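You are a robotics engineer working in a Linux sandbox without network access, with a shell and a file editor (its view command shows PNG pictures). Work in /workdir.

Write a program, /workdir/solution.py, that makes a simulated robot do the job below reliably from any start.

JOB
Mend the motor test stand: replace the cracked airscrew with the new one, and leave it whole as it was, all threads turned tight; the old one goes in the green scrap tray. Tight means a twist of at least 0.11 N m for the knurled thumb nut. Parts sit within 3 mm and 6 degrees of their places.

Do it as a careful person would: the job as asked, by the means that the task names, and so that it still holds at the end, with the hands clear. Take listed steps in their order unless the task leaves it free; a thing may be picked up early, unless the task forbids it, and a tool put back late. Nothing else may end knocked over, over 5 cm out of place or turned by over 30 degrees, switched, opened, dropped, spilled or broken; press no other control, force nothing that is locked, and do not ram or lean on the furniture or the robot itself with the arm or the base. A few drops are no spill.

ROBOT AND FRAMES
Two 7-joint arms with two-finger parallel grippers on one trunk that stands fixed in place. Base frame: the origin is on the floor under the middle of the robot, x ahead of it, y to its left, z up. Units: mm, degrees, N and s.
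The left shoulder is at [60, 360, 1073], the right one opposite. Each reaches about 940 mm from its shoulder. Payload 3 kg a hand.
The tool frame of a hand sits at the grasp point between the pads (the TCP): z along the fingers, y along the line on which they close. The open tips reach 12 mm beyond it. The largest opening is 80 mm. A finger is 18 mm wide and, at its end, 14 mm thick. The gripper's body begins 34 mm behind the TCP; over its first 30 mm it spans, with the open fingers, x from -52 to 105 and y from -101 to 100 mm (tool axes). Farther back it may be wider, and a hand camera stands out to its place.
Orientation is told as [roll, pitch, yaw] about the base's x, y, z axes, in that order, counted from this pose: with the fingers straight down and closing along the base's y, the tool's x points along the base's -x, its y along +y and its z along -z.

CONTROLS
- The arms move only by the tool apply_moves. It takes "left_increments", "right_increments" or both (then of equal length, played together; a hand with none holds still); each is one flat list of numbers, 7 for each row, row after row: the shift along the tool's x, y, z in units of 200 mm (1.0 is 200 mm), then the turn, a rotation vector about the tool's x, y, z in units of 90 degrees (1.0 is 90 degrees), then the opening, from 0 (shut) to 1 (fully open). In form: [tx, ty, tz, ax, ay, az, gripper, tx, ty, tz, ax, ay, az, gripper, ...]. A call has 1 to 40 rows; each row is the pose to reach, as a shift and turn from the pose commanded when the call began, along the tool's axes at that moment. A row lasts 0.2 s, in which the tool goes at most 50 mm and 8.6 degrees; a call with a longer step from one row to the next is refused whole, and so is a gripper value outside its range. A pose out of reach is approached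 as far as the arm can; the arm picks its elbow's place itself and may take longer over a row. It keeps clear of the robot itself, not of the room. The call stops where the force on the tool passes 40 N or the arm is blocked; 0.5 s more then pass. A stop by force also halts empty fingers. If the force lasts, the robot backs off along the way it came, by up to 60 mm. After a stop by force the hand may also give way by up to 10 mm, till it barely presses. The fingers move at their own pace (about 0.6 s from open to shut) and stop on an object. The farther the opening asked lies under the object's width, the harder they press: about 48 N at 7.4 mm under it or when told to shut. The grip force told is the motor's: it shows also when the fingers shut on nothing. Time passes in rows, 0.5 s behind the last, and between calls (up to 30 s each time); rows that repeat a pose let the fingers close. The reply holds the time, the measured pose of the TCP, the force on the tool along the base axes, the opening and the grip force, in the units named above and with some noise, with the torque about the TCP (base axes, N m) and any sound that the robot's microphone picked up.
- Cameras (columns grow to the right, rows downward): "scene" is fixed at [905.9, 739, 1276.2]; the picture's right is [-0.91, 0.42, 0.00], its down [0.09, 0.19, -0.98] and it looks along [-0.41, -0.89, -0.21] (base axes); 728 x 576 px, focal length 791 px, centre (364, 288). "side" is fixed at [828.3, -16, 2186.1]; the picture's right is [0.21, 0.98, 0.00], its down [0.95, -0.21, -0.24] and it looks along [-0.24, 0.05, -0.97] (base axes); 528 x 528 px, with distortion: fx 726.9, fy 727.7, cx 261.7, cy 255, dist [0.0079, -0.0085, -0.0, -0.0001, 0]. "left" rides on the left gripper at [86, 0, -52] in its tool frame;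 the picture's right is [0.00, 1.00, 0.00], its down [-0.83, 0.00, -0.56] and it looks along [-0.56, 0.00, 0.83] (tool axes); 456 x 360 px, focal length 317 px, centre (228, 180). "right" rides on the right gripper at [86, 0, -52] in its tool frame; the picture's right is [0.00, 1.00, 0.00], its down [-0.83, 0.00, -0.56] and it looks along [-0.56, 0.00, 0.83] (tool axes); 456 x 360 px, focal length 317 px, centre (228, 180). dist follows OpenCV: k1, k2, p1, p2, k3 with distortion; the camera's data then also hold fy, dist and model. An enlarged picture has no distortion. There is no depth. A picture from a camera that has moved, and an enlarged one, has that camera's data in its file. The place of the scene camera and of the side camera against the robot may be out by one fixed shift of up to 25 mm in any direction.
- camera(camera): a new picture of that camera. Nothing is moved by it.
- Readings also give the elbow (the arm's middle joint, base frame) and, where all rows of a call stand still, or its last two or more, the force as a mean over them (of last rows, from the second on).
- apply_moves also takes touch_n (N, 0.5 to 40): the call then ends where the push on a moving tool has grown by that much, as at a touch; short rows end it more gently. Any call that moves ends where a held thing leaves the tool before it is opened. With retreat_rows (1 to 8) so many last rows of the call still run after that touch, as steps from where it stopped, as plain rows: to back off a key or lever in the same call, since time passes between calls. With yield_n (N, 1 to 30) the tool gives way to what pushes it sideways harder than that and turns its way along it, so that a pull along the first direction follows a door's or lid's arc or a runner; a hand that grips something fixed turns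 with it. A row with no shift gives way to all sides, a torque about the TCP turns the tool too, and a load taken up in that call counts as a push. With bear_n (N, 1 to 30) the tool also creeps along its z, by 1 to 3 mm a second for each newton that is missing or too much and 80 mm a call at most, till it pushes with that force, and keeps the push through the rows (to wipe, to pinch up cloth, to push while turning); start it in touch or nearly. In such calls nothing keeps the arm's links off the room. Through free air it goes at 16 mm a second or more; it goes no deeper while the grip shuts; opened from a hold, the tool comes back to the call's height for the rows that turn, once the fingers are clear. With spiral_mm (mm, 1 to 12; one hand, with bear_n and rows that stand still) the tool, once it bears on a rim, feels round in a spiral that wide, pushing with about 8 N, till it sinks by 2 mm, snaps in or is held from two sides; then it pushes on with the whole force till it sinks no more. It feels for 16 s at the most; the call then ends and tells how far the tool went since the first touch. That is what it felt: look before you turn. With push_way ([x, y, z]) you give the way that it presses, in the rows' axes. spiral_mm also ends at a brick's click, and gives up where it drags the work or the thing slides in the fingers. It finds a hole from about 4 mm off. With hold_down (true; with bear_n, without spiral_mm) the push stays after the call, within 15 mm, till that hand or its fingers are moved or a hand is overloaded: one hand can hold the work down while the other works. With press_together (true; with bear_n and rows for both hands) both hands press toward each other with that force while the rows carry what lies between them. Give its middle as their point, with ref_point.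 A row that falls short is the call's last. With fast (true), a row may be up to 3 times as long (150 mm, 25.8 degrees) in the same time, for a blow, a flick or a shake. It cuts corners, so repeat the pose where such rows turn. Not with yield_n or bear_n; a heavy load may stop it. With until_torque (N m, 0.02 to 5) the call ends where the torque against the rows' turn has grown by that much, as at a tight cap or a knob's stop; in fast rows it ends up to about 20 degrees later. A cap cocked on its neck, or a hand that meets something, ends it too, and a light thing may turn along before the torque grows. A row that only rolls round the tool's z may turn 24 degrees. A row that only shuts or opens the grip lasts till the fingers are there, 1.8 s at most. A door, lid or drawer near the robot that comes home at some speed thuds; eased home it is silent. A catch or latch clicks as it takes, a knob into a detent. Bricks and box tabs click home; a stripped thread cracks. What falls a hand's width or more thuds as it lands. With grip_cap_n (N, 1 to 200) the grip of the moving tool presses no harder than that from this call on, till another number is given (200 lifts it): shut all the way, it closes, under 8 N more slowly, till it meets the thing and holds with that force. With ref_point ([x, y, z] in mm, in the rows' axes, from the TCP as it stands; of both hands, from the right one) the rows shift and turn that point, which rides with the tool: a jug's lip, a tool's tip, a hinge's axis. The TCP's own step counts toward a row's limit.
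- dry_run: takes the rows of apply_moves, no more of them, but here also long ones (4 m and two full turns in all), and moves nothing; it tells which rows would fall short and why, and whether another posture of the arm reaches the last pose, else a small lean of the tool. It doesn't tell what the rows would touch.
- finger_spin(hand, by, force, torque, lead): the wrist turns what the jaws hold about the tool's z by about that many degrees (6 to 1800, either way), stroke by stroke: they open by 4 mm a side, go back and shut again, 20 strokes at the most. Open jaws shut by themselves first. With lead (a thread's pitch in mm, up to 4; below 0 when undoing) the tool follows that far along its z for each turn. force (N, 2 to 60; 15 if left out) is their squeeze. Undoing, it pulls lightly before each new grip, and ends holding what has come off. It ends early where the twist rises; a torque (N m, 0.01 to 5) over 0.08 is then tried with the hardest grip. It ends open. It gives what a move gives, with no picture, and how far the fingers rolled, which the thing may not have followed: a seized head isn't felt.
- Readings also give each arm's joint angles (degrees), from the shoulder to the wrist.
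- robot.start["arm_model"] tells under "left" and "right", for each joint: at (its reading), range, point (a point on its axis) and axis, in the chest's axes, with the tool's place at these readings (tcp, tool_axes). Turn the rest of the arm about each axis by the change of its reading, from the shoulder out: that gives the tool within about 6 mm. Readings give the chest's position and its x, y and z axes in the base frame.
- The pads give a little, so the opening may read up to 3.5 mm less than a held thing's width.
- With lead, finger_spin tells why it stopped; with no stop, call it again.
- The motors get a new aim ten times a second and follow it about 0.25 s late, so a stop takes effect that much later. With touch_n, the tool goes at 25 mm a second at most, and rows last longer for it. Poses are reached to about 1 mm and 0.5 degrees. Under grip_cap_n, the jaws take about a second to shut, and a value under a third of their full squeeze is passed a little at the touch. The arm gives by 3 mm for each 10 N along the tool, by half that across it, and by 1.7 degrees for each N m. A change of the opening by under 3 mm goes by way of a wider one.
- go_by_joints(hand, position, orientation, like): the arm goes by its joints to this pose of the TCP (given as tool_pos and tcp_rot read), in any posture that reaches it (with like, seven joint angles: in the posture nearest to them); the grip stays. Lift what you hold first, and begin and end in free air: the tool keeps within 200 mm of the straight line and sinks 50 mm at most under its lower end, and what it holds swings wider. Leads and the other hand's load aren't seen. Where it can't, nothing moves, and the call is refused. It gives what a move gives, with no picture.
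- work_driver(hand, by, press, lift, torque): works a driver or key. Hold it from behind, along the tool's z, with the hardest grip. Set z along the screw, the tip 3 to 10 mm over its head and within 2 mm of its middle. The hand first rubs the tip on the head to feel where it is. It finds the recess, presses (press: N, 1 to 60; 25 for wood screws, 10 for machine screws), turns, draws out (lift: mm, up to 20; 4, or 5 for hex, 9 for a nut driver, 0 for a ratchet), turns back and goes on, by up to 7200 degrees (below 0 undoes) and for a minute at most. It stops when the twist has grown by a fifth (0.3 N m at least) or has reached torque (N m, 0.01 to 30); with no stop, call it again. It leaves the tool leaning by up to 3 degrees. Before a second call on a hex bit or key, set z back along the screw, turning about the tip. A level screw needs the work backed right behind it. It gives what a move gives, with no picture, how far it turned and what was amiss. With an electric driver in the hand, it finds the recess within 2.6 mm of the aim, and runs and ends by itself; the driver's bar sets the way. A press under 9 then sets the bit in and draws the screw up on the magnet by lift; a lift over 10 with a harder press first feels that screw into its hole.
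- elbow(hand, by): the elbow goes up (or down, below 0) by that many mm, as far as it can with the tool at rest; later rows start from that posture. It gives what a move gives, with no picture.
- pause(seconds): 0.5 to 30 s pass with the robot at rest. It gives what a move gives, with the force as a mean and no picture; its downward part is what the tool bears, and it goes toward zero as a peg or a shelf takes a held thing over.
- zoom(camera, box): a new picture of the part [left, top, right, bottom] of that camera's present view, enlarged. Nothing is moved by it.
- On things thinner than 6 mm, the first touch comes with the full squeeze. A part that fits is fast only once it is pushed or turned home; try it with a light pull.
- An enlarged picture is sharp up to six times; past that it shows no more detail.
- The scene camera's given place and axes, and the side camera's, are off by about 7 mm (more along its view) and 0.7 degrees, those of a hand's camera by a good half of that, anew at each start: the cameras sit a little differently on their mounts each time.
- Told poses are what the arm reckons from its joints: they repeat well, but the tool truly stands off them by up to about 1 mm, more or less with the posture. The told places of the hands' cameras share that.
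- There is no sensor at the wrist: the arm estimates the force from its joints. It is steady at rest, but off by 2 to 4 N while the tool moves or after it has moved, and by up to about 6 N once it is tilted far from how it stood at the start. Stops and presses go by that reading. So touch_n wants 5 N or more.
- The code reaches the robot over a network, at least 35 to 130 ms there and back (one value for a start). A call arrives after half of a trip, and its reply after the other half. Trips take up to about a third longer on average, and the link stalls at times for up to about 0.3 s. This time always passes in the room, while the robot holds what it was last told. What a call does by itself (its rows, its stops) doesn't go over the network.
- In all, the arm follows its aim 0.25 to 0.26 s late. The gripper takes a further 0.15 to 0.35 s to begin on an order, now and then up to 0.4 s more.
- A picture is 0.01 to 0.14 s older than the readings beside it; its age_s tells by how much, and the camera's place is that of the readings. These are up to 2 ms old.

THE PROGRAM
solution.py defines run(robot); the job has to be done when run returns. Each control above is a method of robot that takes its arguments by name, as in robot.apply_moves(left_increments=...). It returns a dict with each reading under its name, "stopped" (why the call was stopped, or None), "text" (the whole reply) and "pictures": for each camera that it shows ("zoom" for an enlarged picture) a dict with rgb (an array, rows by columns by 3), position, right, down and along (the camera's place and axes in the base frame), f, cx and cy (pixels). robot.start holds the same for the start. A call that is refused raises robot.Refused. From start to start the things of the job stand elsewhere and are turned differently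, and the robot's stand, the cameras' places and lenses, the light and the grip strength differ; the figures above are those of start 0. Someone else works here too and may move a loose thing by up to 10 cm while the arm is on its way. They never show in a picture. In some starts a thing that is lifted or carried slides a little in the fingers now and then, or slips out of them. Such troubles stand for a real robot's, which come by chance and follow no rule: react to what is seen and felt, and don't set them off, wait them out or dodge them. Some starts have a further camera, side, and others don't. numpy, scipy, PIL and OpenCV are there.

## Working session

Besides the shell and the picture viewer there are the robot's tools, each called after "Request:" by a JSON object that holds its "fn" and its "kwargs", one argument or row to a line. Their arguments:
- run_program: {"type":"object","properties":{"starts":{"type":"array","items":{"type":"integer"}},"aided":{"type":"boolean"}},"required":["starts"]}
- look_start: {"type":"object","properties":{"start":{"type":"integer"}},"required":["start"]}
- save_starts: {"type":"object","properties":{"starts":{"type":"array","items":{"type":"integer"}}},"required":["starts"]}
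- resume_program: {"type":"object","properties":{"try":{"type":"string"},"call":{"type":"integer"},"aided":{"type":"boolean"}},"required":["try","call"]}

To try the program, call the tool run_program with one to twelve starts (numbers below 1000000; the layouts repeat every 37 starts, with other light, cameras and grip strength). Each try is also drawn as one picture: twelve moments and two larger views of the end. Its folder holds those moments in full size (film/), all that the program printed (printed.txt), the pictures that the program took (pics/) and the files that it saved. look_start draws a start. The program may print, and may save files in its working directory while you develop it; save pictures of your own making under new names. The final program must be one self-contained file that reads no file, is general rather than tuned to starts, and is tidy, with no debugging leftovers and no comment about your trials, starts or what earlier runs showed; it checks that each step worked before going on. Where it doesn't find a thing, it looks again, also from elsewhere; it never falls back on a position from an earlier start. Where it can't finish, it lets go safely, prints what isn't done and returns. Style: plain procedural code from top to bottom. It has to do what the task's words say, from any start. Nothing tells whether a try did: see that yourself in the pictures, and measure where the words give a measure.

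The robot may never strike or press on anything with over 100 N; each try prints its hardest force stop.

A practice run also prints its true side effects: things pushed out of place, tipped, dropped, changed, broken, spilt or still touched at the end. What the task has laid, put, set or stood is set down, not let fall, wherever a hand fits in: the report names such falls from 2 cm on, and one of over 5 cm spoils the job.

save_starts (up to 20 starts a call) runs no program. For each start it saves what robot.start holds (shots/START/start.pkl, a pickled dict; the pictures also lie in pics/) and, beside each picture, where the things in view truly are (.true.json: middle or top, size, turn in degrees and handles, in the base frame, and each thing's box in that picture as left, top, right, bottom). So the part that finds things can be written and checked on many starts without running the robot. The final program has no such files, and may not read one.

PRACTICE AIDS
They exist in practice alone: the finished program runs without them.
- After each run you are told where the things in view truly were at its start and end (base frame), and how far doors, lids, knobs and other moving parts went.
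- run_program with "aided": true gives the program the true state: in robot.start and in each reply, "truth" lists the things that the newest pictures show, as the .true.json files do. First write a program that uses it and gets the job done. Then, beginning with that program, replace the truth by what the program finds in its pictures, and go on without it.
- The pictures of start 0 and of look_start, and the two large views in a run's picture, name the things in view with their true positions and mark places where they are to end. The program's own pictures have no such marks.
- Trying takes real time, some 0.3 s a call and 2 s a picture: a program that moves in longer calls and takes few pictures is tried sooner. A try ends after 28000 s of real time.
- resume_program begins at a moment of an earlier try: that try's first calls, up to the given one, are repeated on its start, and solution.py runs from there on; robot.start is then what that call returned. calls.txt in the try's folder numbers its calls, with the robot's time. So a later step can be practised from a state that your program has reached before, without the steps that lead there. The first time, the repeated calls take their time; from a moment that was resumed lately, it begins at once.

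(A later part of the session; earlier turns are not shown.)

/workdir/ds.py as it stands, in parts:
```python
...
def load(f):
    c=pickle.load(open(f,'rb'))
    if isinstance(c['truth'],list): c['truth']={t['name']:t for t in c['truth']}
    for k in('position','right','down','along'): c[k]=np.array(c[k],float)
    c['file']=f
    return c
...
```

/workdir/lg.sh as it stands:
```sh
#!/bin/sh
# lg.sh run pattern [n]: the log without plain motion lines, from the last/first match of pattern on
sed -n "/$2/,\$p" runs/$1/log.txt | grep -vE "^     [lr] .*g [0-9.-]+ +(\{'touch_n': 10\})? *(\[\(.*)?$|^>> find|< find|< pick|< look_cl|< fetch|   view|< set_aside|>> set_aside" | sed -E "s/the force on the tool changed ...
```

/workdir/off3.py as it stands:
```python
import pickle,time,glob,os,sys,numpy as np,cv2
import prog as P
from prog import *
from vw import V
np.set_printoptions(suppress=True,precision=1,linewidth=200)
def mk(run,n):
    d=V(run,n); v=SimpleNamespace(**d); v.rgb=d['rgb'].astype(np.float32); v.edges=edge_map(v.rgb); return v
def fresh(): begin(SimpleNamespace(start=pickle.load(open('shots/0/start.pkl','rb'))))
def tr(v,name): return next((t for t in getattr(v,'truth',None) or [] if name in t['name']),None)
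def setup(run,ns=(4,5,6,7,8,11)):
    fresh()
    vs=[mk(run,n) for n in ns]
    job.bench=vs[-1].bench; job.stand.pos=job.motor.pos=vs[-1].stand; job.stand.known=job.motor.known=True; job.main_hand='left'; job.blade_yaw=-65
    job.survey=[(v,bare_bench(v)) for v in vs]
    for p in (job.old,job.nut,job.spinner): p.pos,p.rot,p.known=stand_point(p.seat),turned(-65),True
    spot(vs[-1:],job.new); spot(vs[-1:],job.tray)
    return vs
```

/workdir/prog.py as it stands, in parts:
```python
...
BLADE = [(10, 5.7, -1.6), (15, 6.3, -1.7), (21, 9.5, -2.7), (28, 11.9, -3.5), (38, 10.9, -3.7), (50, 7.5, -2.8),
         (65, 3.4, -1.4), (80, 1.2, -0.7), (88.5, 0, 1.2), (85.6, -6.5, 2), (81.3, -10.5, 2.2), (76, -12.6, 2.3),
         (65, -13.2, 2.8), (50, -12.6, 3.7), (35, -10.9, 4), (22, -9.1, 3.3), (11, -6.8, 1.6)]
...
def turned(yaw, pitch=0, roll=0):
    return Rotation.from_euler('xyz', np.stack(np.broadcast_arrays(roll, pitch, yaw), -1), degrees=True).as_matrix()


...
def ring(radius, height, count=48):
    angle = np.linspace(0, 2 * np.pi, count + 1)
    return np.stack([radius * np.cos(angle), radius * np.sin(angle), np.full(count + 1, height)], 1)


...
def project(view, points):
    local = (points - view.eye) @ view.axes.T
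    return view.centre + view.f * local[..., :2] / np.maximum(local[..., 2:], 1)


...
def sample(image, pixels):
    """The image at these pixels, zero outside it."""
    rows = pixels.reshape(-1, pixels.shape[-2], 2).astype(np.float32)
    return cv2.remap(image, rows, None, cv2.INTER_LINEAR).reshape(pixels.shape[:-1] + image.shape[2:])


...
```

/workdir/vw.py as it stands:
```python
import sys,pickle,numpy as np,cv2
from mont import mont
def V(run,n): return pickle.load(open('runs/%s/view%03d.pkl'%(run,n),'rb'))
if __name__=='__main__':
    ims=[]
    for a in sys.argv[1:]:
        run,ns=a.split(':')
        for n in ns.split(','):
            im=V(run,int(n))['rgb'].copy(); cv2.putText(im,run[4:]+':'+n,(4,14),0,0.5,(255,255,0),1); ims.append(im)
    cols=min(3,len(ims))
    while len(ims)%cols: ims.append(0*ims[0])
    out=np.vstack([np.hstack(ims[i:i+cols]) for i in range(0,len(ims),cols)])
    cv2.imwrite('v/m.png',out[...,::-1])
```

View /workdir/v/m.png

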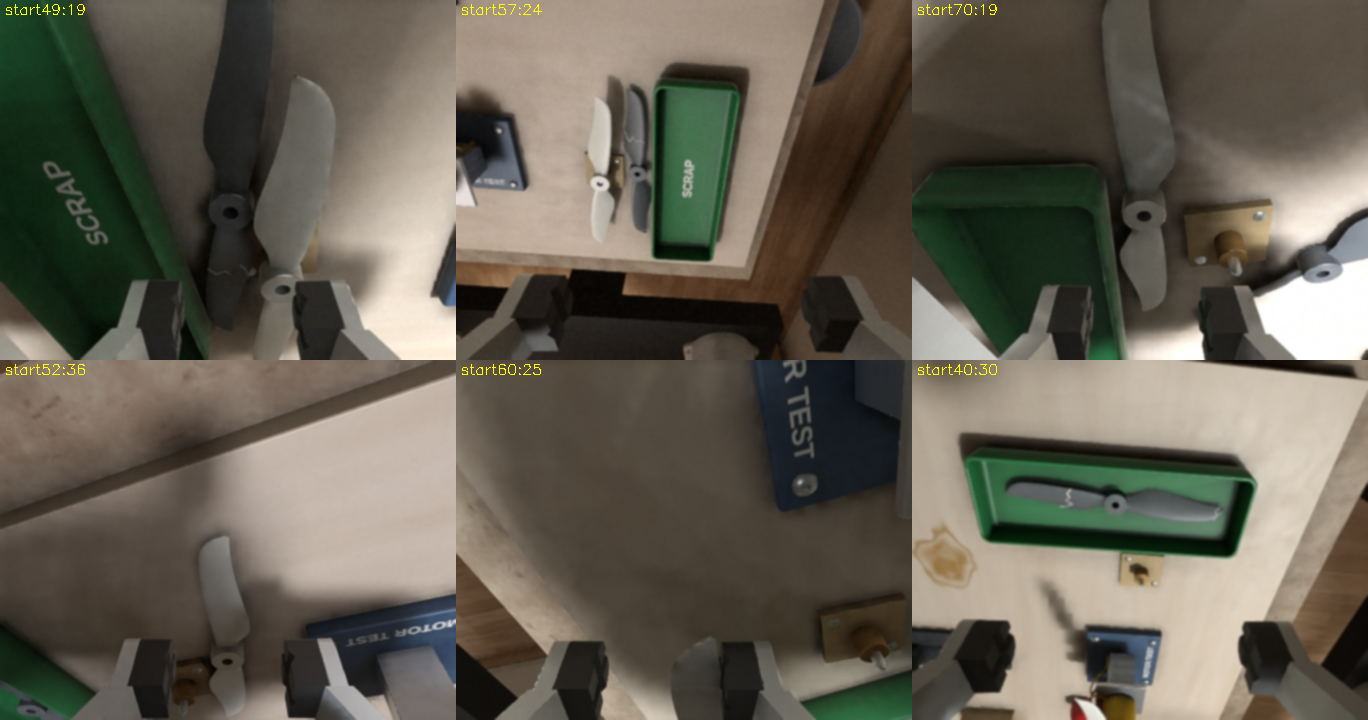

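```bash
cd /workdir && cat > t_shade.py <<'EOF'
from off3 import *
import random
fresh()
out={'cracked':[], 'new air':[]}
files=sorted(glob.glob('runs/018_*/view*.pkl')+glob.glob('runs/013_*/view*.pkl')+glob.glob('runs/016_*/view*.pkl'))
mid=np.array([((a[0]+b[0])/2,(a[1]+b[1])/2+d,0.3) for a,b in zip(BLADE[2:7],BLADE[15:10:-1]) for d in (-4,0,4)])
for f in files:
    d=pickle.load(open(f,'rb')); v=SimpleNamespace(**d); v.rgb=d['rgb'].astype(np.float32)
    for name in out:
        t=tr(v,name)
        if not t or t['centre'][2]>900 or 10<t['tilt']<170: continue
        c=np.array(t['centre'],float); rot=turned(t['yaw'],0 if t['tilt']<90 else 180)
        pts=np.stack([mid,mid*[-1,-1,1]])
        px=project(v,c+pts@rot.T)
        if not ((px>0)&(px<[456,265])).all(): continue
        b=np.median(sample(v.rgb,px),1)     # two blades, rgb
        lum=v.rgb.mean(2)
        ar=project(v,c+np.concatenate([ring(r,0) for r in (40,60,80,100)])[None])
        s=sample(v.rgb,ar)[0]; s=s[s.sum(1)>0]
        ref=np.percentile(s.mean(1),65)
        out[name].append((b.mean(1).min()/ref,b.mean(1).max()/ref,b.mean()/np.percentile(lum,70),(b[:,2].sum()/b[:,0].sum())/np.median((s[:,2]+1)/(s[:,0]+1))))
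np.set_printoptions(precision=2)
for k,o in out.items():
    print(k,len(o)); print(np.percentile(o,[0,1,5,25,50,75,95,99,100],axis=0).T)
EOF
python3 t_shade.py; ./lg.sh 018_start40 "DROP 2" 300 | grep -vE "truth|False @.*R" | cut -c1-150 | head -12
```

```text
cracked 139
[[0.27 0.29 0.33 0.45 0.55 0.72 0.94 1.02 1.04]
 [0.42 0.48 0.52 0.62 0.81 0.94 1.11 1.43 1.78]
 [0.21 0.26 0.33 0.51 0.58 0.65 0.91 1.08 1.21]
 [0.96 0.97 1.01 1.09 1.16 1.23 1.28 1.29 1.31]]
new air 488
[[0.3  0.54 0.67 0.93 1.02 1.07 1.21 1.38 1.44]
 [0.89 0.95 1.04 1.17 1.24 1.45 1.89 2.17 2.6 ]
 [0.31 0.32 0.54 0.85 1.11 1.19 1.51 1.69 2.17]
 [1.   1.03 1.06 1.09 1.11 1.13 1.14 1.15 1.16]]
DROP 2 thumb nut [ -1.1   0.4 138. ] t 402.6
>> fit_nut
  < spot (view38,view39) thumb nut -> True @[768.3 116.9 891.7] R(91.2,0.00)
>> fetch thumb nut ([610.1 104.7 984. ],R(-0.0,1.00))
>> pick left thumb nut G(y-89 p-30 l60 a0 s0 c3.51)
  < spot (view42,view41) thumb nut -> True @[631.4 128.9 931.9] R(-0.0,1.00)
>> pick left thumb nut G(y-140 p-40 l-40 a0 s0 c2.86)
  < confirm view43 thumb nut -> True @[633.4 130.7 933.8] R(-0.0,1.00)
     l 543.9 [634.0, 130.8, 956.2] [-0.1, -40.2, -139.8] o 27.6 g 0.0 {'touch_n': 10} ["stopped in row 17 (left hand): touch
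>> pick left thumb nut G(y40 p35 l35 a0 s0 c2.45)
  < confirm view44 thumb nut -> True @[630.8 128.6 933.8] R(-0.0,1.00)
     l 563.2 [631.2, 129.2, 959.2] [-0.4, 35.0, 39.6] o 27.6 g 0.1 {'touch_n': 10} ["stopped in row 18 (left hand): touch
```

```bash
cd /workdir; wc -l parts/*.py; cat parts/a_head.py parts/b_vision.py
```

```text
  165 parts/a_head.py
  286 parts/b_vision.py
  164 parts/c_motion.py
  138 parts/d_plan.py
   98 parts/e_find.py
  181 parts/f_handle.py
  189 parts/g_steps.py
 1221 total
"""Mend the motor test stand: change the cracked airscrew for the new one.

The spinner and the thumb nut come off and are stood on the bench, the old airscrew goes into the
scrap tray, and the new airscrew, the nut and the spinner go on.  Things are found by laying their
outlines over the edges in the hand cameras' pictures.  Units are mm, degrees and N.  The position
of a part is a point on its bore where the fingers hold it, and its own z runs along that bore.
"""
import itertools
from types import SimpleNamespace

import cv2
import numpy as np
from scipy import ndimage
from scipy.spatial.transform import Rotation

UP = np.array([0.0, 0.0, 1.0])

# The robot
HANDS = ('left', 'right')
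SIDE = {'left': 1, 'right': -1}
MID_YAW = {'left': -65, 'right': 65}    # the wrist turns YAW_RANGE either way from here
YAW_RANGE = 145
REACH = 705                             # shoulder to wrist, a little short of a straight arm
CAMERA_PLACE = np.array([86.0, 0.0, -52.0])
CAMERA_AXES = np.array([[0, 1, 0], [-0.8271, 0, -0.5621], [-0.5621, 0, 0.8271]])
HAND_FRONT = np.array([(x, y, -34) for x in (-32, 0, 32) for y in range(-100, 101, 20)]
                      + [(x, y, -34) for x in (-52, 55, 80, 105) for y in (-20, 20)], float)
FINGER_ENDS = np.array([(x, y, 12) for x in (-9, 9) for y in (-32, -17, 17, 32)], float)

# The parts: profiles as (radius, height), the edge of one blade, and heights over the bench
SPINNER = [(14.1, -12), (14.05, 2), (13.35, 6), (12.4, 10), (10.8, 14), (8.7, 18), (6.4, 21), (3.9, 23.5), (0.3, 25)]
NUT = [(9.85, -6.5), (9.85, 6.5)]
BLADE = [(10, 5.7, -1.6), (15, 6.3, -1.7), (21, 9.5, -2.7), (28, 11.9, -3.5), (38, 10.9, -3.7), (50, 7.5, -2.8),
         (65, 3.4, -1.4), (80, 1.2, -0.7), (88.5, 0, 1.2), (85.6, -6.5, 2), (81.3, -10.5, 2.2), (76, -12.6, 2.3),
         (65, -13.2, 2.8), (50, -12.6, 3.7), (35, -10.9, 4), (22, -9.1, 3.3), (11, -6.8, 1.6)]
TRAY_RIM = np.array([(107.5, 37.5, 25), (-107.5, 37.5, 25), (-107.5, -37.5, 25), (107.5, -37.5, 25), (107.5, 37.5, 25)])
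TRAY_FLOOR, AIRSCREW_SEAT, NUT_SEAT, SPINNER_SEAT = 4, 103.5, 116.5, 123
SHAFT_TOP, NUT_TOP, SPINNER_TOP = 119, 123, 148
THREAD_PITCH = 1.0
TIGHT = 0.2                             # N m, with a margin over the 0.11 that is asked for

job = SimpleNamespace()


class Failed(Exception):
    """A step cannot be finished."""


class Slipped(Exception):
    """The held part has left the fingers."""


# ---------------------------------------------------------------- geometry and outlines

def turned(yaw, pitch=0, roll=0):
    return Rotation.from_euler('xyz', np.stack(np.broadcast_arrays(roll, pitch, yaw), -1), degrees=True).as_matrix()


def tool_rotation(yaw, pitch=0, roll=0):
    return turned(yaw, pitch, roll) * [-1, 1, -1]


def yaw_of(rot):
    """The heading at right angles to the y axis, which stays level however far a thing is pitched."""
    return np.degrees(np.arctan2(-rot[0, 1], rot[1, 1]))


def tilt_of(rot, yaw):
    """How far the z axis leans from the vertical toward that heading."""
    return np.degrees(np.arctan2(rot[0, 2] * np.cos(np.radians(yaw)) + rot[1, 2] * np.sin(np.radians(yaw)), rot[2, 2]))


def is_lying(rot):
    return abs(rot[2, 2]) < 0.7


def rest_height(part, rot):
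    return part.radius if is_lying(rot) else part.below


def nearest(angle, to, period):
    """The angle, shifted by whole periods to lie nearest to another."""
    return (angle - to + period / 2) % period - period / 2 + to


def unit(vector):
    return vector / np.linalg.norm(vector)


def apart(a, b):
    """Level distance between two points."""
    return np.linalg.norm((a - b)[..., :2], axis=-1)


def at_height(pos, height):
    return np.array([pos[0], pos[1], height])


def stand_point(height):
    return job.stand.pos + height * UP


def on_shaft(pos):
    return apart(pos, job.stand.pos) < 6 and pos[2] > job.bench + AIRSCREW_SEAT - 6


def plan_grid(middle, half, cell):
    steps = np.arange(-half, half + cell / 2, cell)
    return middle + np.stack([*np.meshgrid(steps, steps), np.zeros((len(steps), len(steps)))], -1)


def ring(radius, height, count=48):
    angle = np.linspace(0, 2 * np.pi, count + 1)
    return np.stack([radius * np.cos(angle), radius * np.sin(angle), np.full(count + 1, height)], 1)


def strokes(points, length):
    """A polyline cut into pieces of about that length."""
    points = np.asarray(points, float)
    way = np.append(0, np.cumsum(np.linalg.norm(np.diff(points, axis=0), axis=1)))
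    marks = np.linspace(0, way[-1], max(2, int(way[-1] / length) + 1))
    cuts = np.stack([np.interp(marks, way, column) for column in points.T], 1)
    return np.stack([cuts[:-1], cuts[1:]], 1)


def silhouette(profile, eye):
    """The contour of a convex turned body as seen from eye."""
    cloud = np.concatenate([ring(radius, height) for radius, height in profile])
    local = (cloud - eye) @ np.linalg.svd((cloud.mean(0) - eye)[None])[2].T
    hull = cv2.convexHull((1000 * local[:, 1:] / local[:, :1]).astype(np.float32), returnPoints=False)[:, 0]
    return strokes(cloud[np.append(hull, hull[0])], 1)


def spinner_outline(eye):
    return silhouette(SPINNER, eye)


def nut_outline(eye):
    face = np.copysign(6.5, eye[2])
    return np.concatenate([silhouette(NUT, eye), strokes(ring(9.85, face), 1), strokes(ring(3.1, face), 0.5)])


def airscrew_outline(eye):
    blade, face = strokes(BLADE, 3), np.copysign(5.5, eye[2])
    return np.concatenate([blade, blade * [-1, -1, 1], strokes(ring(9, face), 2), strokes(ring(3.2, face), 1.5)])


def stand_outline(eye):
    """The spinner with the airscrew's blades under it."""
    blade = strokes(BLADE, 3)[2:-2] + (AIRSCREW_SEAT - SPINNER_SEAT) * UP
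    return np.concatenate([silhouette(SPINNER, eye), blade, blade * [-1, -1, 1]])


def tray_outline(eye):
    return np.concatenate([strokes(TRAY_RIM, 6), strokes(TRAY_RIM - np.sign(TRAY_RIM) * [3.5, 3.5, 0], 6)])


def finger_outline(opening):
    """The edges of both fingers that face the hand's camera, in the tool frame."""
    edges = [[(9, 0.5, 10.4), (9, 14.3, 10.4)], [(9, 9.2, 10), (9, 9.2, -5)], [(9, 14.3, 10), (9, 14.3, -5)],
             [(9, 0, -4.9), (9, 8, -4.9)], [(9, 8.5, -5), (1, 8.5, -5)], [(9, 15.5, -5), (9, 18.3, -9.5)]]
    finger = np.concatenate([strokes(edge, 1) for edge in edges]) + [0, opening / 2, 0]
    return np.concatenate([finger, finger * [1, -1, 1]])


# ---------------------------------------------------------------- pictures

def edge_map(image):
    """Edges of even strength whatever their contrast, as the cosine and sine of twice their normal's angle."""
    gx, gy = cv2.Sobel(image, cv2.CV_32F, 1, 0), cv2.Sobel(image, cv2.CV_32F, 0, 1)
    power = (gx * gx + gy * gy).sum(2)
    scale = cv2.dilate(power, np.ones((5, 5))) + 3 * np.median(power) + 4
    return np.dstack([(gx * gx - gy * gy).sum(2) / scale, (2 * gx * gy).sum(2) / scale])


def edge_codes(ends):
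    """What edge_map holds along strokes with these ends."""
    step = ends[:, 1] - ends[:, 0]
    angle = 2 * np.arctan2(step[:, 0], -step[:, 1])
    return np.stack([np.cos(angle), np.sin(angle)], 1).astype(np.float32)


def take_view(hand):
    if not job.arms[hand].calibrated:
        calibrate_camera(hand)
    picture = job.robot.camera(camera=hand)['pictures'][hand]
    pos, rot = pose(hand)
    rgb = cv2.GaussianBlur(np.asarray(picture['rgb'], np.float32), (0, 0), 1)
    return SimpleNamespace(rgb=rgb, edges=edge_map(rgb), eye=pos + rot @ job.arms[hand].camera, axes=CAMERA_AXES @ rot.T,
                           f=picture['f'], centre=np.array([picture['cx'], picture['cy']]) - 0.5)


def project(view, points):
    local = (points - view.eye) @ view.axes.T
    return view.centre + view.f * local[..., :2] / np.maximum(local[..., 2:], 1)


def ray(view, pixel):
    return unit(np.append((np.asarray(pixel) - view.centre) / view.f, 1) @ view.axes)


def on_level(view, way, height):
    """Where a ray from the camera comes down to that height."""
    return view.eye + way * (height - view.eye[2]) / min(way[2], -0.05)


def sample(image, pixels):
    """The image at these pixels, zero outside it."""
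    rows = pixels.reshape(-1, pixels.shape[-2], 2).astype(np.float32)
    return cv2.remap(image, rows, None, cv2.INTER_LINEAR).reshape(pixels.shape[:-1] + image.shape[2:])


def shift(way):
    return np.append(way, [0, 0, 0])


def twist(way):
    return np.append([0, 0, 0], way)


def displaced(pos, rot, motion):
    return pos + motion[:3], Rotation.from_rotvec(np.radians(motion[3:])).as_matrix() @ rot


def trace(view, outline, pos, rot, freedoms):
    """An outline's pixels, the edges to expect there and their flow with each freedom; None if it is out of view."""
    lines = outline((view.eye - pos) @ rot)
    ends = project(view, pos + lines @ rot.T)
    inside = ((ends > 0) & (ends < view.rgb.shape[1::-1])).all((1, 2))
    if inside.mean() < 0.45:
        return None
    middles = lines[inside].mean(1)
    pixels = project(view, pos + middles @ rot.T)
    nudged = [displaced(pos, rot, motion / 10) for motion in freedoms]
    flows = np.array([10 * (project(view, p + middles @ r.T) - pixels) for p, r in nudged], np.float32)
    return SimpleNamespace(edges=view.edges, pixels=pixels.astype(np.float32), codes=edge_codes(ends[inside]), flows=flows)


def fit(views, outline, pos, rot, freedoms):
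    """Move an outline within its freedoms onto the pictures' edges, coarse to fine: position, rotation, score."""
    freedoms, step = np.array(freedoms, float), 2.0
    while True:
        traces = [line for view in views if (line := trace(view, outline, pos, rot, freedoms))]
        if not traces:
            return pos, rot, 0.0
        spans = np.max([np.sqrt((line.flows ** 2).sum(2).mean(1)) for line in traces], 0)
        while np.prod(2 * np.ceil(spans / step) + 1) > 12000:
            step *= 1.25
        counts = np.ceil(spans / step - 0.2).clip(1).astype(int)
        grid = np.array(list(itertools.product(*[np.linspace(-1, 1, 2 * n + 1) for n in counts])), np.float32)
        scores = 0
        for line in traces:
            edges = line.edges if step < 1.5 else cv2.GaussianBlur(line.edges, (0, 0), step / 2)
            found = sample(edges, line.pixels + np.tensordot(grid, line.flows, 1))
            scores += found.reshape(len(grid), -1) @ line.codes.ravel() / len(line.codes) / len(traces)
        pos, rot = displaced(pos, rot, grid[scores.argmax()] @ freedoms)
        if step < 0.3:
            return pos, rot, float(scores.max())
        freedoms *= np.minimum(0.7, 1.5 / counts)[:, None]
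        step /= 2


def fit_part(views, part, pos, rot, across, deep, tip=0):
    """Fit a part, free by so much across the bench, along the last line of sight, and to tip unless it stands."""
    freedoms = [shift([across, 0, 0]), shift([0, across, 0])]
    if part is not job.tray:
        freedoms.append(shift(deep * unit(pos - views[-1].eye)))
    if part.length or is_lying(rot):
        freedoms.append(twist(UP * (max(5, across) if part.length else 25)))
        if tip and part is not job.tray:
            freedoms.append(twist(tip * rot[:, 1]))
    return fit(views, part.outline, pos, rot, freedoms)


def is_red(rgb):
    red, green, blue = np.moveaxis(rgb, -1, 0)
    return (red > 1.45 * np.maximum(green, blue) + 4) & (np.abs(green - blue) < 0.22 * red)


def is_brass(rgb):
    tint = np.median((rgb + 1) / (rgb.mean(2, keepdims=True) + 1), (0, 1))
    red, green, blue = np.moveaxis(rgb / tint, -1, 0)
    return (blue < 0.72 * green - 1) & (green > 0.68 * red) & (green < 1.05 * red)


def is_green(rgb):
    red, green, blue = np.moveaxis(rgb, -1, 0)
    return (green > 1.4 * red + 2) & (green > 1.1 * blue)


def colour_match(view, part, pos, rot):
    """How well a round part's colour fills its contour in the picture and ends there, up to 1."""
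    if part.length:
        return 1
    pixels = project(view, pos + silhouette(part.profile, (view.eye - pos) @ rot)[:, 0] @ rot.T)
    middle = pixels.mean(0)
    rings = np.stack([middle + share * (pixels - middle) for share in (0.4, 0.6, 0.8, 1.3)])
    shares = sample(part.colour(view.rgb).astype(np.float32), rings).mean(1)
    return shares[:3].mean() - shares[3]


def likeness(view, part, pos, rot):
    """How much a picture looks like the part in about this pose, by its edges and its colour."""
    slack = np.linalg.norm(pos - view.eye) / 100
    pos, rot, score = fit([view], part.outline, pos, rot, [shift(slack * way) for way in view.axes[:2]])
    return score * min(1, 0.2 + colour_match(view, part, pos, rot))


def patches(view, part):
    """For each patch of a round part's colour: its direction, and how far off the part would be to look so big."""
    mask = cv2.morphologyEx(part.colour(view.rgb).astype(np.uint8), cv2.MORPH_OPEN, np.ones((3, 3)))
    _, _, stats, middles = cv2.connectedComponentsWithStats(ndimage.binary_fill_holes(mask).astype(np.uint8))
    face = 2.6 * part.radius ** 2 + 0.5 * part.radius * (part.below + part.above)
    return [(ray(view, middle), view.f * np.sqrt(face / area))
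            for middle, area in zip(middles[1:], stats[1:, cv2.CC_STAT_AREA]) if area > 40]


def attitudes(part):
    """A round part standing, and lying with its bore to all sides."""
    return [np.eye(3)] + [turned(yaw, part.tilts[1]) for yaw in range(0, part.period, 45)]


def round_guesses(view, part):
    """Where a nut or spinner may be: on the shaft, or standing or lying behind a patch of its colour."""
    guesses = [(stand_point(part.seat + 3), np.eye(3))]
    for way, distance in patches(view, part):
        middle = on_level(view, way, job.bench + part.radius)
        if 0.6 < distance / np.linalg.norm(middle - view.eye) < 1.8 and apart(middle, job.stand.pos) < 400:
            guesses += [(middle - (part.above - part.below) / 4 * rot[:, 2], rot) for rot in attitudes(part)]
    return guesses


def airscrew_guesses(view, part):
    """Where an airscrew may be: on the shaft, or at the best matches of its outline laid flat, either way up."""
    cell, half = 1.5, 62
    grid = plan_grid(on_level(view, view.axes[2], job.bench + 12), 300, cell)
    pixels = project(view, grid)
    seen = cv2.erode(sample(np.ones(view.rgb.shape[:2], np.float32), pixels), np.ones((5, 5))) > 0.99
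    edges = cv2.GaussianBlur(edge_map(sample(view.rgb, pixels)) * seen[..., None], (0, 0), 1.3).astype(np.float32)
    edges = cv2.copyMakeBorder(edges, half, half, half, half, cv2.BORDER_CONSTANT)
    turns = [turned(yaw, tilt) for tilt in part.tilts for yaw in range(0, 180, 3)]
    best, which = np.zeros(grid.shape[:2], np.float32), np.zeros(grid.shape[:2], int)
    for index, rot in enumerate(turns):
        ends = (airscrew_outline(UP) @ rot.T)[..., :2] / cell + half
        columns, rows = ends.mean(1).round().astype(int).T
        pattern = np.zeros((2 * half + 1, 2 * half + 1, 2), np.float32)
        pattern[rows, columns] = edge_codes(ends)
        match = cv2.matchTemplate(edges, pattern, cv2.TM_CCORR)
        which[match > best] = index
        best = np.maximum(best, match)
    guesses = [(stand_point(part.seat + 3), turned(job.blade_yaw + yaw)) for yaw in range(0, 180, 10)]
    for _ in range(8):
        row, column = np.unravel_index(best.argmax(), best.shape)
        rot = turns[which[row, column]]
        guesses += [(grid[row, column], rot), (grid[row, column], rot @ turned(0, 180))]
        cv2.circle(best, (int(column), int(row)), 12, 0, -1)
    return guesses


def tray_guesses(view, tray):
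    """Green areas of the tray's size."""
    cell = 3
    grid = plan_grid(on_level(view, view.axes[2], job.bench + tray.above), 360, cell)
    green = sample(is_green(view.rgb).astype(np.uint8), project(view, grid))
    green = cv2.morphologyEx(green, cv2.MORPH_CLOSE, np.ones((13, 13)))
    guesses = []
    for contour in cv2.findContours(green, cv2.RETR_EXTERNAL, cv2.CHAIN_APPROX_SIMPLE)[0]:
        middle, (first, second), yaw = cv2.minAreaRect(contour)
        if 195 < cell * max(first, second) < 260 and 60 < cell * min(first, second) < 110:
            pos = grid[0, 0] + [cell * middle[0], cell * middle[1], -tray.above]
            guesses.append((pos, turned(yaw if first > second else yaw + 90)))
    return guesses


def note_pose(view, part, pos, rot):
    """Keep a fitted pose, set true where it all but lies flat, on the bench or on its seat."""
    yaw = yaw_of(rot)
    for tilt in part.tilts:
        if abs(nearest(tilt_of(rot, yaw) - tilt, 0, 360)) < 4:
            rot = turned(yaw, tilt)
    for level in (job.bench + rest_height(part, rot), job.bench + part.seat):
        if abs(pos[2] - level) < 3:
            pos = on_level(view, unit(pos - view.eye), level)
    part.pos, part.rot, part.known = pos, rot, True


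def may_rest(part, pos, rot):
    """Could a part rest in this pose: not sunk into the bench, not afloat, and not where its twin is?"""
    height = pos[2] - job.bench - rest_height(part, rot)
    highest = 130 if apart(pos, job.stand.pos) < 45 else 35 if part.length else 16
    twins = [other for other in job.things if other is not part and other.outline is part.outline and other.known]
    return -5 < height < highest and all(np.linalg.norm(pos - twin.pos) > 12 for twin in twins)


def spot(views, part):
    """Look for a part all over the last picture, check the likeliest poses in all of them, and note the best."""
    view, across = views[-1], 10 if part is job.tray else 6
    fits = [fit_part([view], part, pos, rot, across, 14) for pos, rot in part.guesses(view, part)]
    fits.sort(key=lambda result: -result[2] * colour_match(view, part, *result[:2]))
    best = part.least_score
    for pos, rot, _ in fits[:8]:
        if len(views) > 1:
            pos, rot, _ = fit_part(views, part, pos, rot, 3, 20, tip=14)
        score = np.mean([likeness(each, part, pos, rot) for each in views])
        score -= 0.08 * sum(np.linalg.norm(pos - decoy) < 12 for decoy in part.decoys)
        if score > best and may_rest(part, pos, rot):
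            best = score
            note_pose(view, part, pos, rot)
    return part.known


def confirm(view, part):
    """Measure a part closely where it is thought to be, standing or lying; False if it is not there."""
    best, part.known, guesses = 0.28, False, [(part.pos, part.rot)]
    if not part.length and not on_shaft(part.pos):
        guesses += [(pos, rot) for pos, rot in round_guesses(view, part) if np.linalg.norm(pos - part.pos) < 40]
    for pos, rot in guesses:
        pos, rot, score = fit_part([view], part, pos, rot, 6, 8)
        score *= min(1, 0.2 + colour_match(view, part, pos, rot))
        if score > best and may_rest(part, pos, rot):
            best = score + 0.02
            note_pose(view, part, pos, rot)
    return part.known


def confirm_tray(view):
    """Measure the tray closely, with an airscrew in front of it; False if it is not where it was."""
    tray = job.tray
    freedoms = [shift(8 * tray.rot[:, 0]), shift(9 * tray.rot[:, 1]), twist(4 * UP)]
    pos, rot, score = fit([view], tray_outline, tray.pos, tray.rot, freedoms)
    sides = pos + np.array([(x, y, 15) for x in range(-90, 91, 10) for y in (-34, 34)]) @ rot.T
    green = sample(np.where(is_green(view.rgb), 1, -1).astype(np.float32), project(view, sides))
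    tray.known = score > tray.least_score and green.sum() > 0
    if tray.known:
        tray.pos, tray.rot = pos, rot
    return tray.known


def bare_bench(view):
    """The plain, evenly coloured area of a picture that surrounds the stand."""
    logs = np.log(cv2.GaussianBlur(view.rgb, (0, 0), 1) + 20)
    detail = np.abs(logs - cv2.GaussianBlur(logs, (0, 0), 3)).max(2)
    labels = ndimage.label(cv2.erode((detail < 0.022).astype(np.uint8), np.ones((5, 5))))[0]
    around = project(view, job.stand.pos + np.concatenate([ring(radius, 0) for radius in (80, 100, 120, 140)]))
    votes = np.bincount(ndimage.map_coordinates(labels, around.T[::-1], order=0), minlength=2)
    area = labels == 1 + votes[1:].argmax()
    hue = logs - logs.mean(2, keepdims=True)
    area &= np.abs(hue - np.median(hue[area], 0)).max(2) < 0.09
    return cv2.dilate(area.astype(np.uint8), np.ones((7, 7)))
```

```bash
cd /workdir; cat parts/c_motion.py parts/d_plan.py
```

```text
# ---------------------------------------------------------------- moving

def pose(hand):
    roll, pitch, yaw = job.reply[hand + '_tcp_rot']
    return np.array(job.reply[hand + '_tool_pos'], float), tool_rotation(yaw, pitch, roll)


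def tcp(hand):
    return pose(hand)[0]


def wrist_yaw(hand):
    return nearest(job.reply[hand + '_tcp_rot'][2], MID_YAW[hand], 360)


def load_pose(hand):
    pos, rot = pose(hand)
    return pos + rot @ job.arms[hand].offset, rot @ job.arms[hand].hold


def note_load(hand, part_pos, part_rot):
    """Keep how the held part sits in the fingers."""
    pos, rot = pose(hand)
    job.arms[hand].offset, job.arms[hand].hold = (part_pos - pos) @ rot, rot.T @ part_rot


def shoulder(hand):
    return np.array(job.robot.start['chest position']) + [60, 360 * SIDE[hand], 0]


def stretch(hand, pos, rot):
    """How far the wrist is from the shoulder with the tool at this pose."""
    axis = rot[..., 2]
    arm = pos - 207 * axis - shoulder(hand)
    along = (arm * axis).sum(-1)
    return np.hypot(np.linalg.norm(arm - along[..., None] * axis, axis=-1) - 88, along)


def in_reach(hand, pos, rot):
    """The position, drawn toward the shoulder as far as the arm needs."""
    points = pos + np.outer(np.arange(0, 400, 2), unit(at_height(shoulder(hand), pos[2]) - pos))
    return points[np.argmax(stretch(hand, points, rot) <= REACH)]


def clear_height(hand, pitch):
    """How high the TCP has to be for the hand and its load to pass over the stand."""
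    arm, points, top = job.arms[hand], np.concatenate([HAND_FRONT, FINGER_ENDS]), SPINNER_TOP + 14
    if arm.held:
        load = arm.offset + arm.held.outline(500 * unit(np.ones(3)))[:, 0] @ arm.hold.T
        points, top = np.concatenate([points, load]), NUT_TOP + 9
    return job.bench + top - (points @ tool_rotation(0, pitch)[2]).min()


def order(hand, control, /, **arguments):
    """Make one call to the robot; tell why it stopped, and raise Slipped if it lost what it held."""
    job.reply = getattr(job.robot, control)(**arguments)
    job.heard += job.reply['text']
    stop, arm = job.reply['stopped'] or '', job.arms[hand]
    if arm.held and 'left the tool' in stop:
        job.reply = job.robot.pause(seconds=0.5)
    if arm.held and job.reply[hand + '_opening'] < arm.gripped - 3:
        part, arm.held = arm.held, None
        part.pos = load_pose(hand)[0]
        set_fingers(hand, part.width + 10)
        raise Slipped(part.name)
    return stop


def send_rows(hand, motions, **options):
    rows = [float(value) for motion in motions for value in (*motion, job.arms[hand].opening / 80)]
    return order(hand, 'apply_moves', **{hand + '_increments': rows}, **options)


def stay(hand, **options):
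    return send_rows(hand, np.zeros((4, 6)), **options)


def set_fingers(hand, opening, **options):
    if opening != job.arms[hand].opening:
        job.arms[hand].opening = opening
        stay(hand, **options)


def next_rows(hand, legs):
    """As many rows along these legs as one call takes, and the legs that are then left."""
    arm, (start, rot), rows = job.arms[hand], pose(hand), []
    pos, angles = start, np.array([wrist_yaw(hand), job.reply[hand + '_tcp_rot'][1]])
    for index, (end, step, *attitude) in enumerate(legs):
        arm.yaw, arm.pitch = attitude or (arm.yaw, arm.pitch)
        swing = [arm.yaw, arm.pitch] - angles
        count = int(max(np.linalg.norm(end - pos) / step, np.linalg.norm(swing) / 7.5)) + 1
        for share in np.append(np.arange(1, count + 1), count) / count:
            point, tool = pos + share * (end - pos), tool_rotation(*angles + share * swing)
            if share < 1 and abs(swing[0]) > 20 and step > 10:
                point = in_reach(hand, point, tool)
            turn = Rotation.from_matrix(rot.T @ tool).as_rotvec(degrees=True)
            if len(rows) == 40 or np.linalg.norm(turn) > 165:
                return rows, legs[index:]
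            rows.append(np.append((point - start) @ rot / 200, turn / 90))
        pos, angles = end, angles + swing
    return rows, []


def move(hand, *legs, **options):
    """Go along straight legs, each (end, mm a row) or (end, mm a row, yaw, pitch); tell why the arm stopped, if it did."""
    for _ in range(6):
        rows, legs = next_rows(hand, legs)
        stop = send_rows(hand, rows, **options)
        if stop or not legs:
            break
    return stop


def go(hand, *legs, within=4):
    """Move through free air, and make sure of getting there."""
    end = legs[-1][0]
    for _ in range(3):
        stop = move(hand, *legs)
        if stop and 'left the tool' not in stop:
            raise Failed(f'the {hand} arm was stopped: {stop}')
        if np.linalg.norm(tcp(hand) - end) < within:
            return
        legs = legs if stop else legs[-1:]
    if np.linalg.norm(tcp(hand) - end) > 4:
        raise Failed(f'the {hand} arm does not get to {end.round()}')


def legs_over(hand, pos, yaw, pitch):
    """The way up and over the top of the stand to a pose above pos; none if the hand is about there."""
    arm, (start, rot) = job.arms[hand], pose(hand)
    if apart(pos, start) < 12 and abs(yaw - arm.yaw) < 10 and abs(pitch - arm.pitch) < 6:
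        return []
    height = max(clear_height(hand, arm.pitch), clear_height(hand, pitch))
    legs = [(in_reach(hand, at_height(start, height), rot), 25)] if start[2] < height - 2 else []
    return legs + [(in_reach(hand, at_height(pos, max(pos[2], height)), tool_rotation(yaw, pitch)), 35, yaw, pitch)]


def rest(hand):
    place = np.array([430, 430 * SIDE[hand], clear_height(hand, 0) + 50])
    go(hand, *legs_over(hand, place, 0, 0), (place, 25, 0, 0))
    job.arms[hand].resting = True


def make_way(hand):
    for other in HANDS:
        if other != hand and not job.arms[other].resting:
            rest(other)
    job.arms[hand].resting = False


def travel(hand, pos, yaw, pitch=0, within=4):
    """Go to a pose by way of the top of the stand, with the other hand out of the way."""
    make_way(hand)
    go(hand, *legs_over(hand, pos, yaw, pitch), (pos, 25, yaw, pitch), within=within)


def view_from_above(hand, target, yaw, height):
    """A picture with the target in its middle, as far as the arm reaches."""
    rot = tool_rotation(yaw)
    travel(hand, in_reach(hand, target + rot[:, 0] * (0.68 * (height + 52) - 86) + height * UP, rot), yaw)
    set_fingers(hand, 80)
    return take_view(hand)


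# ---------------------------------------------------------------- choosing grips and places

def clearance(points, part):
    """How far points are from the nearest known thing at their height, other than this part."""
    gaps = np.full(points.shape[:-1], 99.0)
    for thing in job.things + [job.stand, job.motor]:
        if thing is not part and thing.known:
            offset = points - thing.pos
            along = np.clip(offset @ thing.rot[:, 0], -thing.length, thing.length)
            gap = apart(offset, along[..., None] * thing.rot[:, 0]) - thing.radius
            beside = (offset[..., 2] < thing.above + 2) & (offset[..., 2] > -thing.below - 25)
            gaps = np.where(beside, np.minimum(gaps, gap), gaps)
    return gaps


def unseen(points):
    """Which points are low enough to meet clutter, and have not been seen with bare bench behind them."""
    bare = np.any([sample(mask, project(view, points)) > 0 for view, mask in job.survey], 0)
    return ~bare & (points[..., 2] < job.bench + 90)


def approach(part, pos, rot, grip):
    """The TCP's way to a grip: a point back along the fingers, one straight over the grip, and the grip itself."""
    tool, underside = tool_rotation(grip.yaw, grip.pitch), pos - rest_height(part, rot) * UP
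    raised = underside[2] > job.bench + 13
    height = (2.5 if raised else 1.5) - (FINGER_ENDS @ tool[..., 2, :].T).min(0)
    blade = turned(grip.yaw, grip.pitch - grip.lean)[..., 0]
    point = underside + np.multiply.outer(height, UP) + np.expand_dims(grip.along, -1) * blade
    over = point + (26 if raised else 8) * UP
    return over - 40 * tool[..., 2], over, point


def heading(part, rot, yaw):
    """The yaw nearest to this one at which the fingers close across a part's blades and across its bore."""
    return nearest(yaw_of(rot), yaw, 180) if part.length or is_lying(rot) else yaw


def grips(hand, part, pos, rot):
    """All ways for a hand to hold a part in this pose, each with a cost that tells how awkward it is.

    The lean of a grip is the hand's pitch against the part, along is how far out on a blade it holds,
    and skew is how far from square it takes a lying part, which only serves to bring that nearer.
    """
    yaws = {round(heading(part, rot, MID_YAW[hand] + turn), 3) for turn in range(-180, 180, 15)}
    spots = (0, -72, 72) if part.length and not on_shaft(pos) else (0,)
    skews = (0, -30, 30) if is_lying(rot) and not part.length else (0,)
    ways = [(yaw + skew, nearest(lean + tilt_of(rot, yaw), 0, part.period), lean, along, skew, 0.0)
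            for yaw, lean, along, skew in itertools.product(yaws, part.leans, spots, skews)]
    ways = np.rec.fromrecords(ways, names='yaw,pitch,lean,along,skew,cost')
    tool, (back, over, point) = tool_rotation(ways.yaw, ways.pitch), approach(part, pos, rot, ways)
    usable = ((abs(ways.yaw - MID_YAW[hand]) <= YAW_RANGE) & (abs(ways.pitch) <= 75)
              & (np.maximum(stretch(hand, back, tool), stretch(hand, point, tool)) <= REACH)
              & (point[:, 2] + (tool[:, 2] @ HAND_FRONT.T).min(1) > job.bench + 4))
    ways, tool, back, over, point = (values[usable] for values in (ways, tool, back, over, point))
    if not len(ways):
        return ways
    stations = [start - depth * tool[..., 2] for start in (point, over) for depth in (0, 30, 60, 90)]
    front = HAND_FRONT @ tool.transpose(0, 2, 1)
    swept = np.concatenate([station[:, None] + front for station in stations + [back + 40 * UP, back + 80 * UP]], 1)
    gap = clearance(swept, part).min(1)
    ends = point[:, None] + FINGER_ENDS @ tool.transpose(0, 2, 1)
    cramped = (unseen(ends) | (clearance(ends, part) < 3)).mean(1)
    ways.cost = (3 * (1 - gap.clip(0, 25) / 25) ** 2 + 2 * unseen(point[:, None] + front).mean(1) + cramped
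                 + abs(ways.pitch) / 60 + (ways.pitch / 60) ** 2 + abs(ways.along) / 30 + abs(ways.skew) / 15
                 + abs(ways.yaw - MID_YAW[hand]) / 1000 + 0.25 * (hand != job.main_hand)
                 + (part is job.nut) * (ways.lean != 0))
    for place, other_hand, grip in part.bad_grips:
        if other_hand == hand and np.linalg.norm(place - pos) < 10:
            ways.cost += 2 * ((abs(ways.yaw - grip.yaw) < 25) & (abs(ways.pitch - grip.pitch) < 12) & (ways.along == grip.along))
    return ways[gap > 3]


def all_grips(part, pos, rot):
    return {hand: grips(hand, part, pos, rot) for hand in HANDS}


def same_hold(first, second):
    return (first.lean == second.lean) & (first.along == second.along) & (first.skew == second.skew)


def plan_carry(picks, puts):
    """The hand and the grips that take a part most easily from one pose to another; None if no hand can."""
    plans = []
    for hand in HANDS:
        first, second = picks[hand][:, None], puts[hand][None]
        costs = first.cost + second.cost + abs(first.yaw - second.yaw) / 400
        costs[~same_hold(first, second)] = np.inf
        if np.isfinite(costs).any():
            row, column = np.unravel_index(costs.argmin(), costs.shape)
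            plans.append(SimpleNamespace(hand=hand, cost=costs.min(), pick=picks[hand][row], put=puts[hand][column]))
    return min(plans, key=lambda plan: plan.cost, default=None)


def free_places(part):
    """Poses in which a part would rest on bare bench the same way up as now, the roomiest and nearest first."""
    tilt = min(part.tilts, key=lambda tilt: abs(np.cos(np.radians(tilt)) - part.rot[2, 2]))
    tilt = 0 if part.period == 180 and not part.length and not is_lying(part.rot) else tilt
    upright = not part.length and tilt == 0
    spots = plan_grid(job.stand.pos, 240, 10 if upright else 20).reshape(-1, 3)
    around = spots[:, None] + np.concatenate([ring(radius, 0, 16) for radius in (35, 50, 65)])
    costs = (unseen(around) | (clearance(around, part) < 0)).mean(1) + apart(spots, job.stand.pos) / 400
    if upright:
        costs += np.maximum(0, 80 - SIDE[job.main_hand] * (spots[:, 1] - job.stand.pos[1])) / 150
    reach = part.length or (0 if upright else 15)
    cover = np.concatenate([ring(radius, 0, 8) + [x, 0, 0] for radius in (8, part.radius + 2)
                            for x in np.unique(np.linspace(-reach, reach, 9))])
    places = []
    for yaw in [0] if upright else range(0, part.period, 15 if part.length else 30):
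        points, rot = spots[:, None] + cover @ turned(yaw).T, turned(yaw, tilt)
        free = ~(unseen(points) | (clearance(points, part) < 5)).any(1)
        places += [(cost, spot + rest_height(part, rot) * UP, rot) for cost, spot in zip(costs[free], spots[free])]
    return sorted(places, key=lambda place: place[0])[:40 if upright else 500]


def stopover(part, goal=None):
    """The best free place on a part's way to the goal; failing that, one as near to the goal as it can be taken."""
    picks, routes = all_grips(part, part.pos, part.rot), []
    puts = goal and all_grips(part, *goal)
    for cost, pos, rot in free_places(part):
        holds = all_grips(part, pos, rot)
        first = plan_carry(picks, holds)
        if first:
            if goal:
                second = plan_carry(holds, puts)
                cost += second.cost if second else 100 + apart(pos, goal[0]) / 100
            routes.append((first.cost + cost, first, (pos, rot)))
    if not routes:
        raise Failed(f'no hand can take the {part.name} from where it lies')
    return min(routes, key=lambda route: route[0])


def best_put(hand, pos, rot):
    """The grip at that pose to which the hand can bring what it holds; None if there is none."""
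    arm = job.arms[hand]
    ways = grips(hand, arm.held, pos, rot)
    return min(ways[same_hold(ways, arm.grip)], key=lambda way: way.cost + abs(way.yaw - arm.yaw) / 400, default=None)
```

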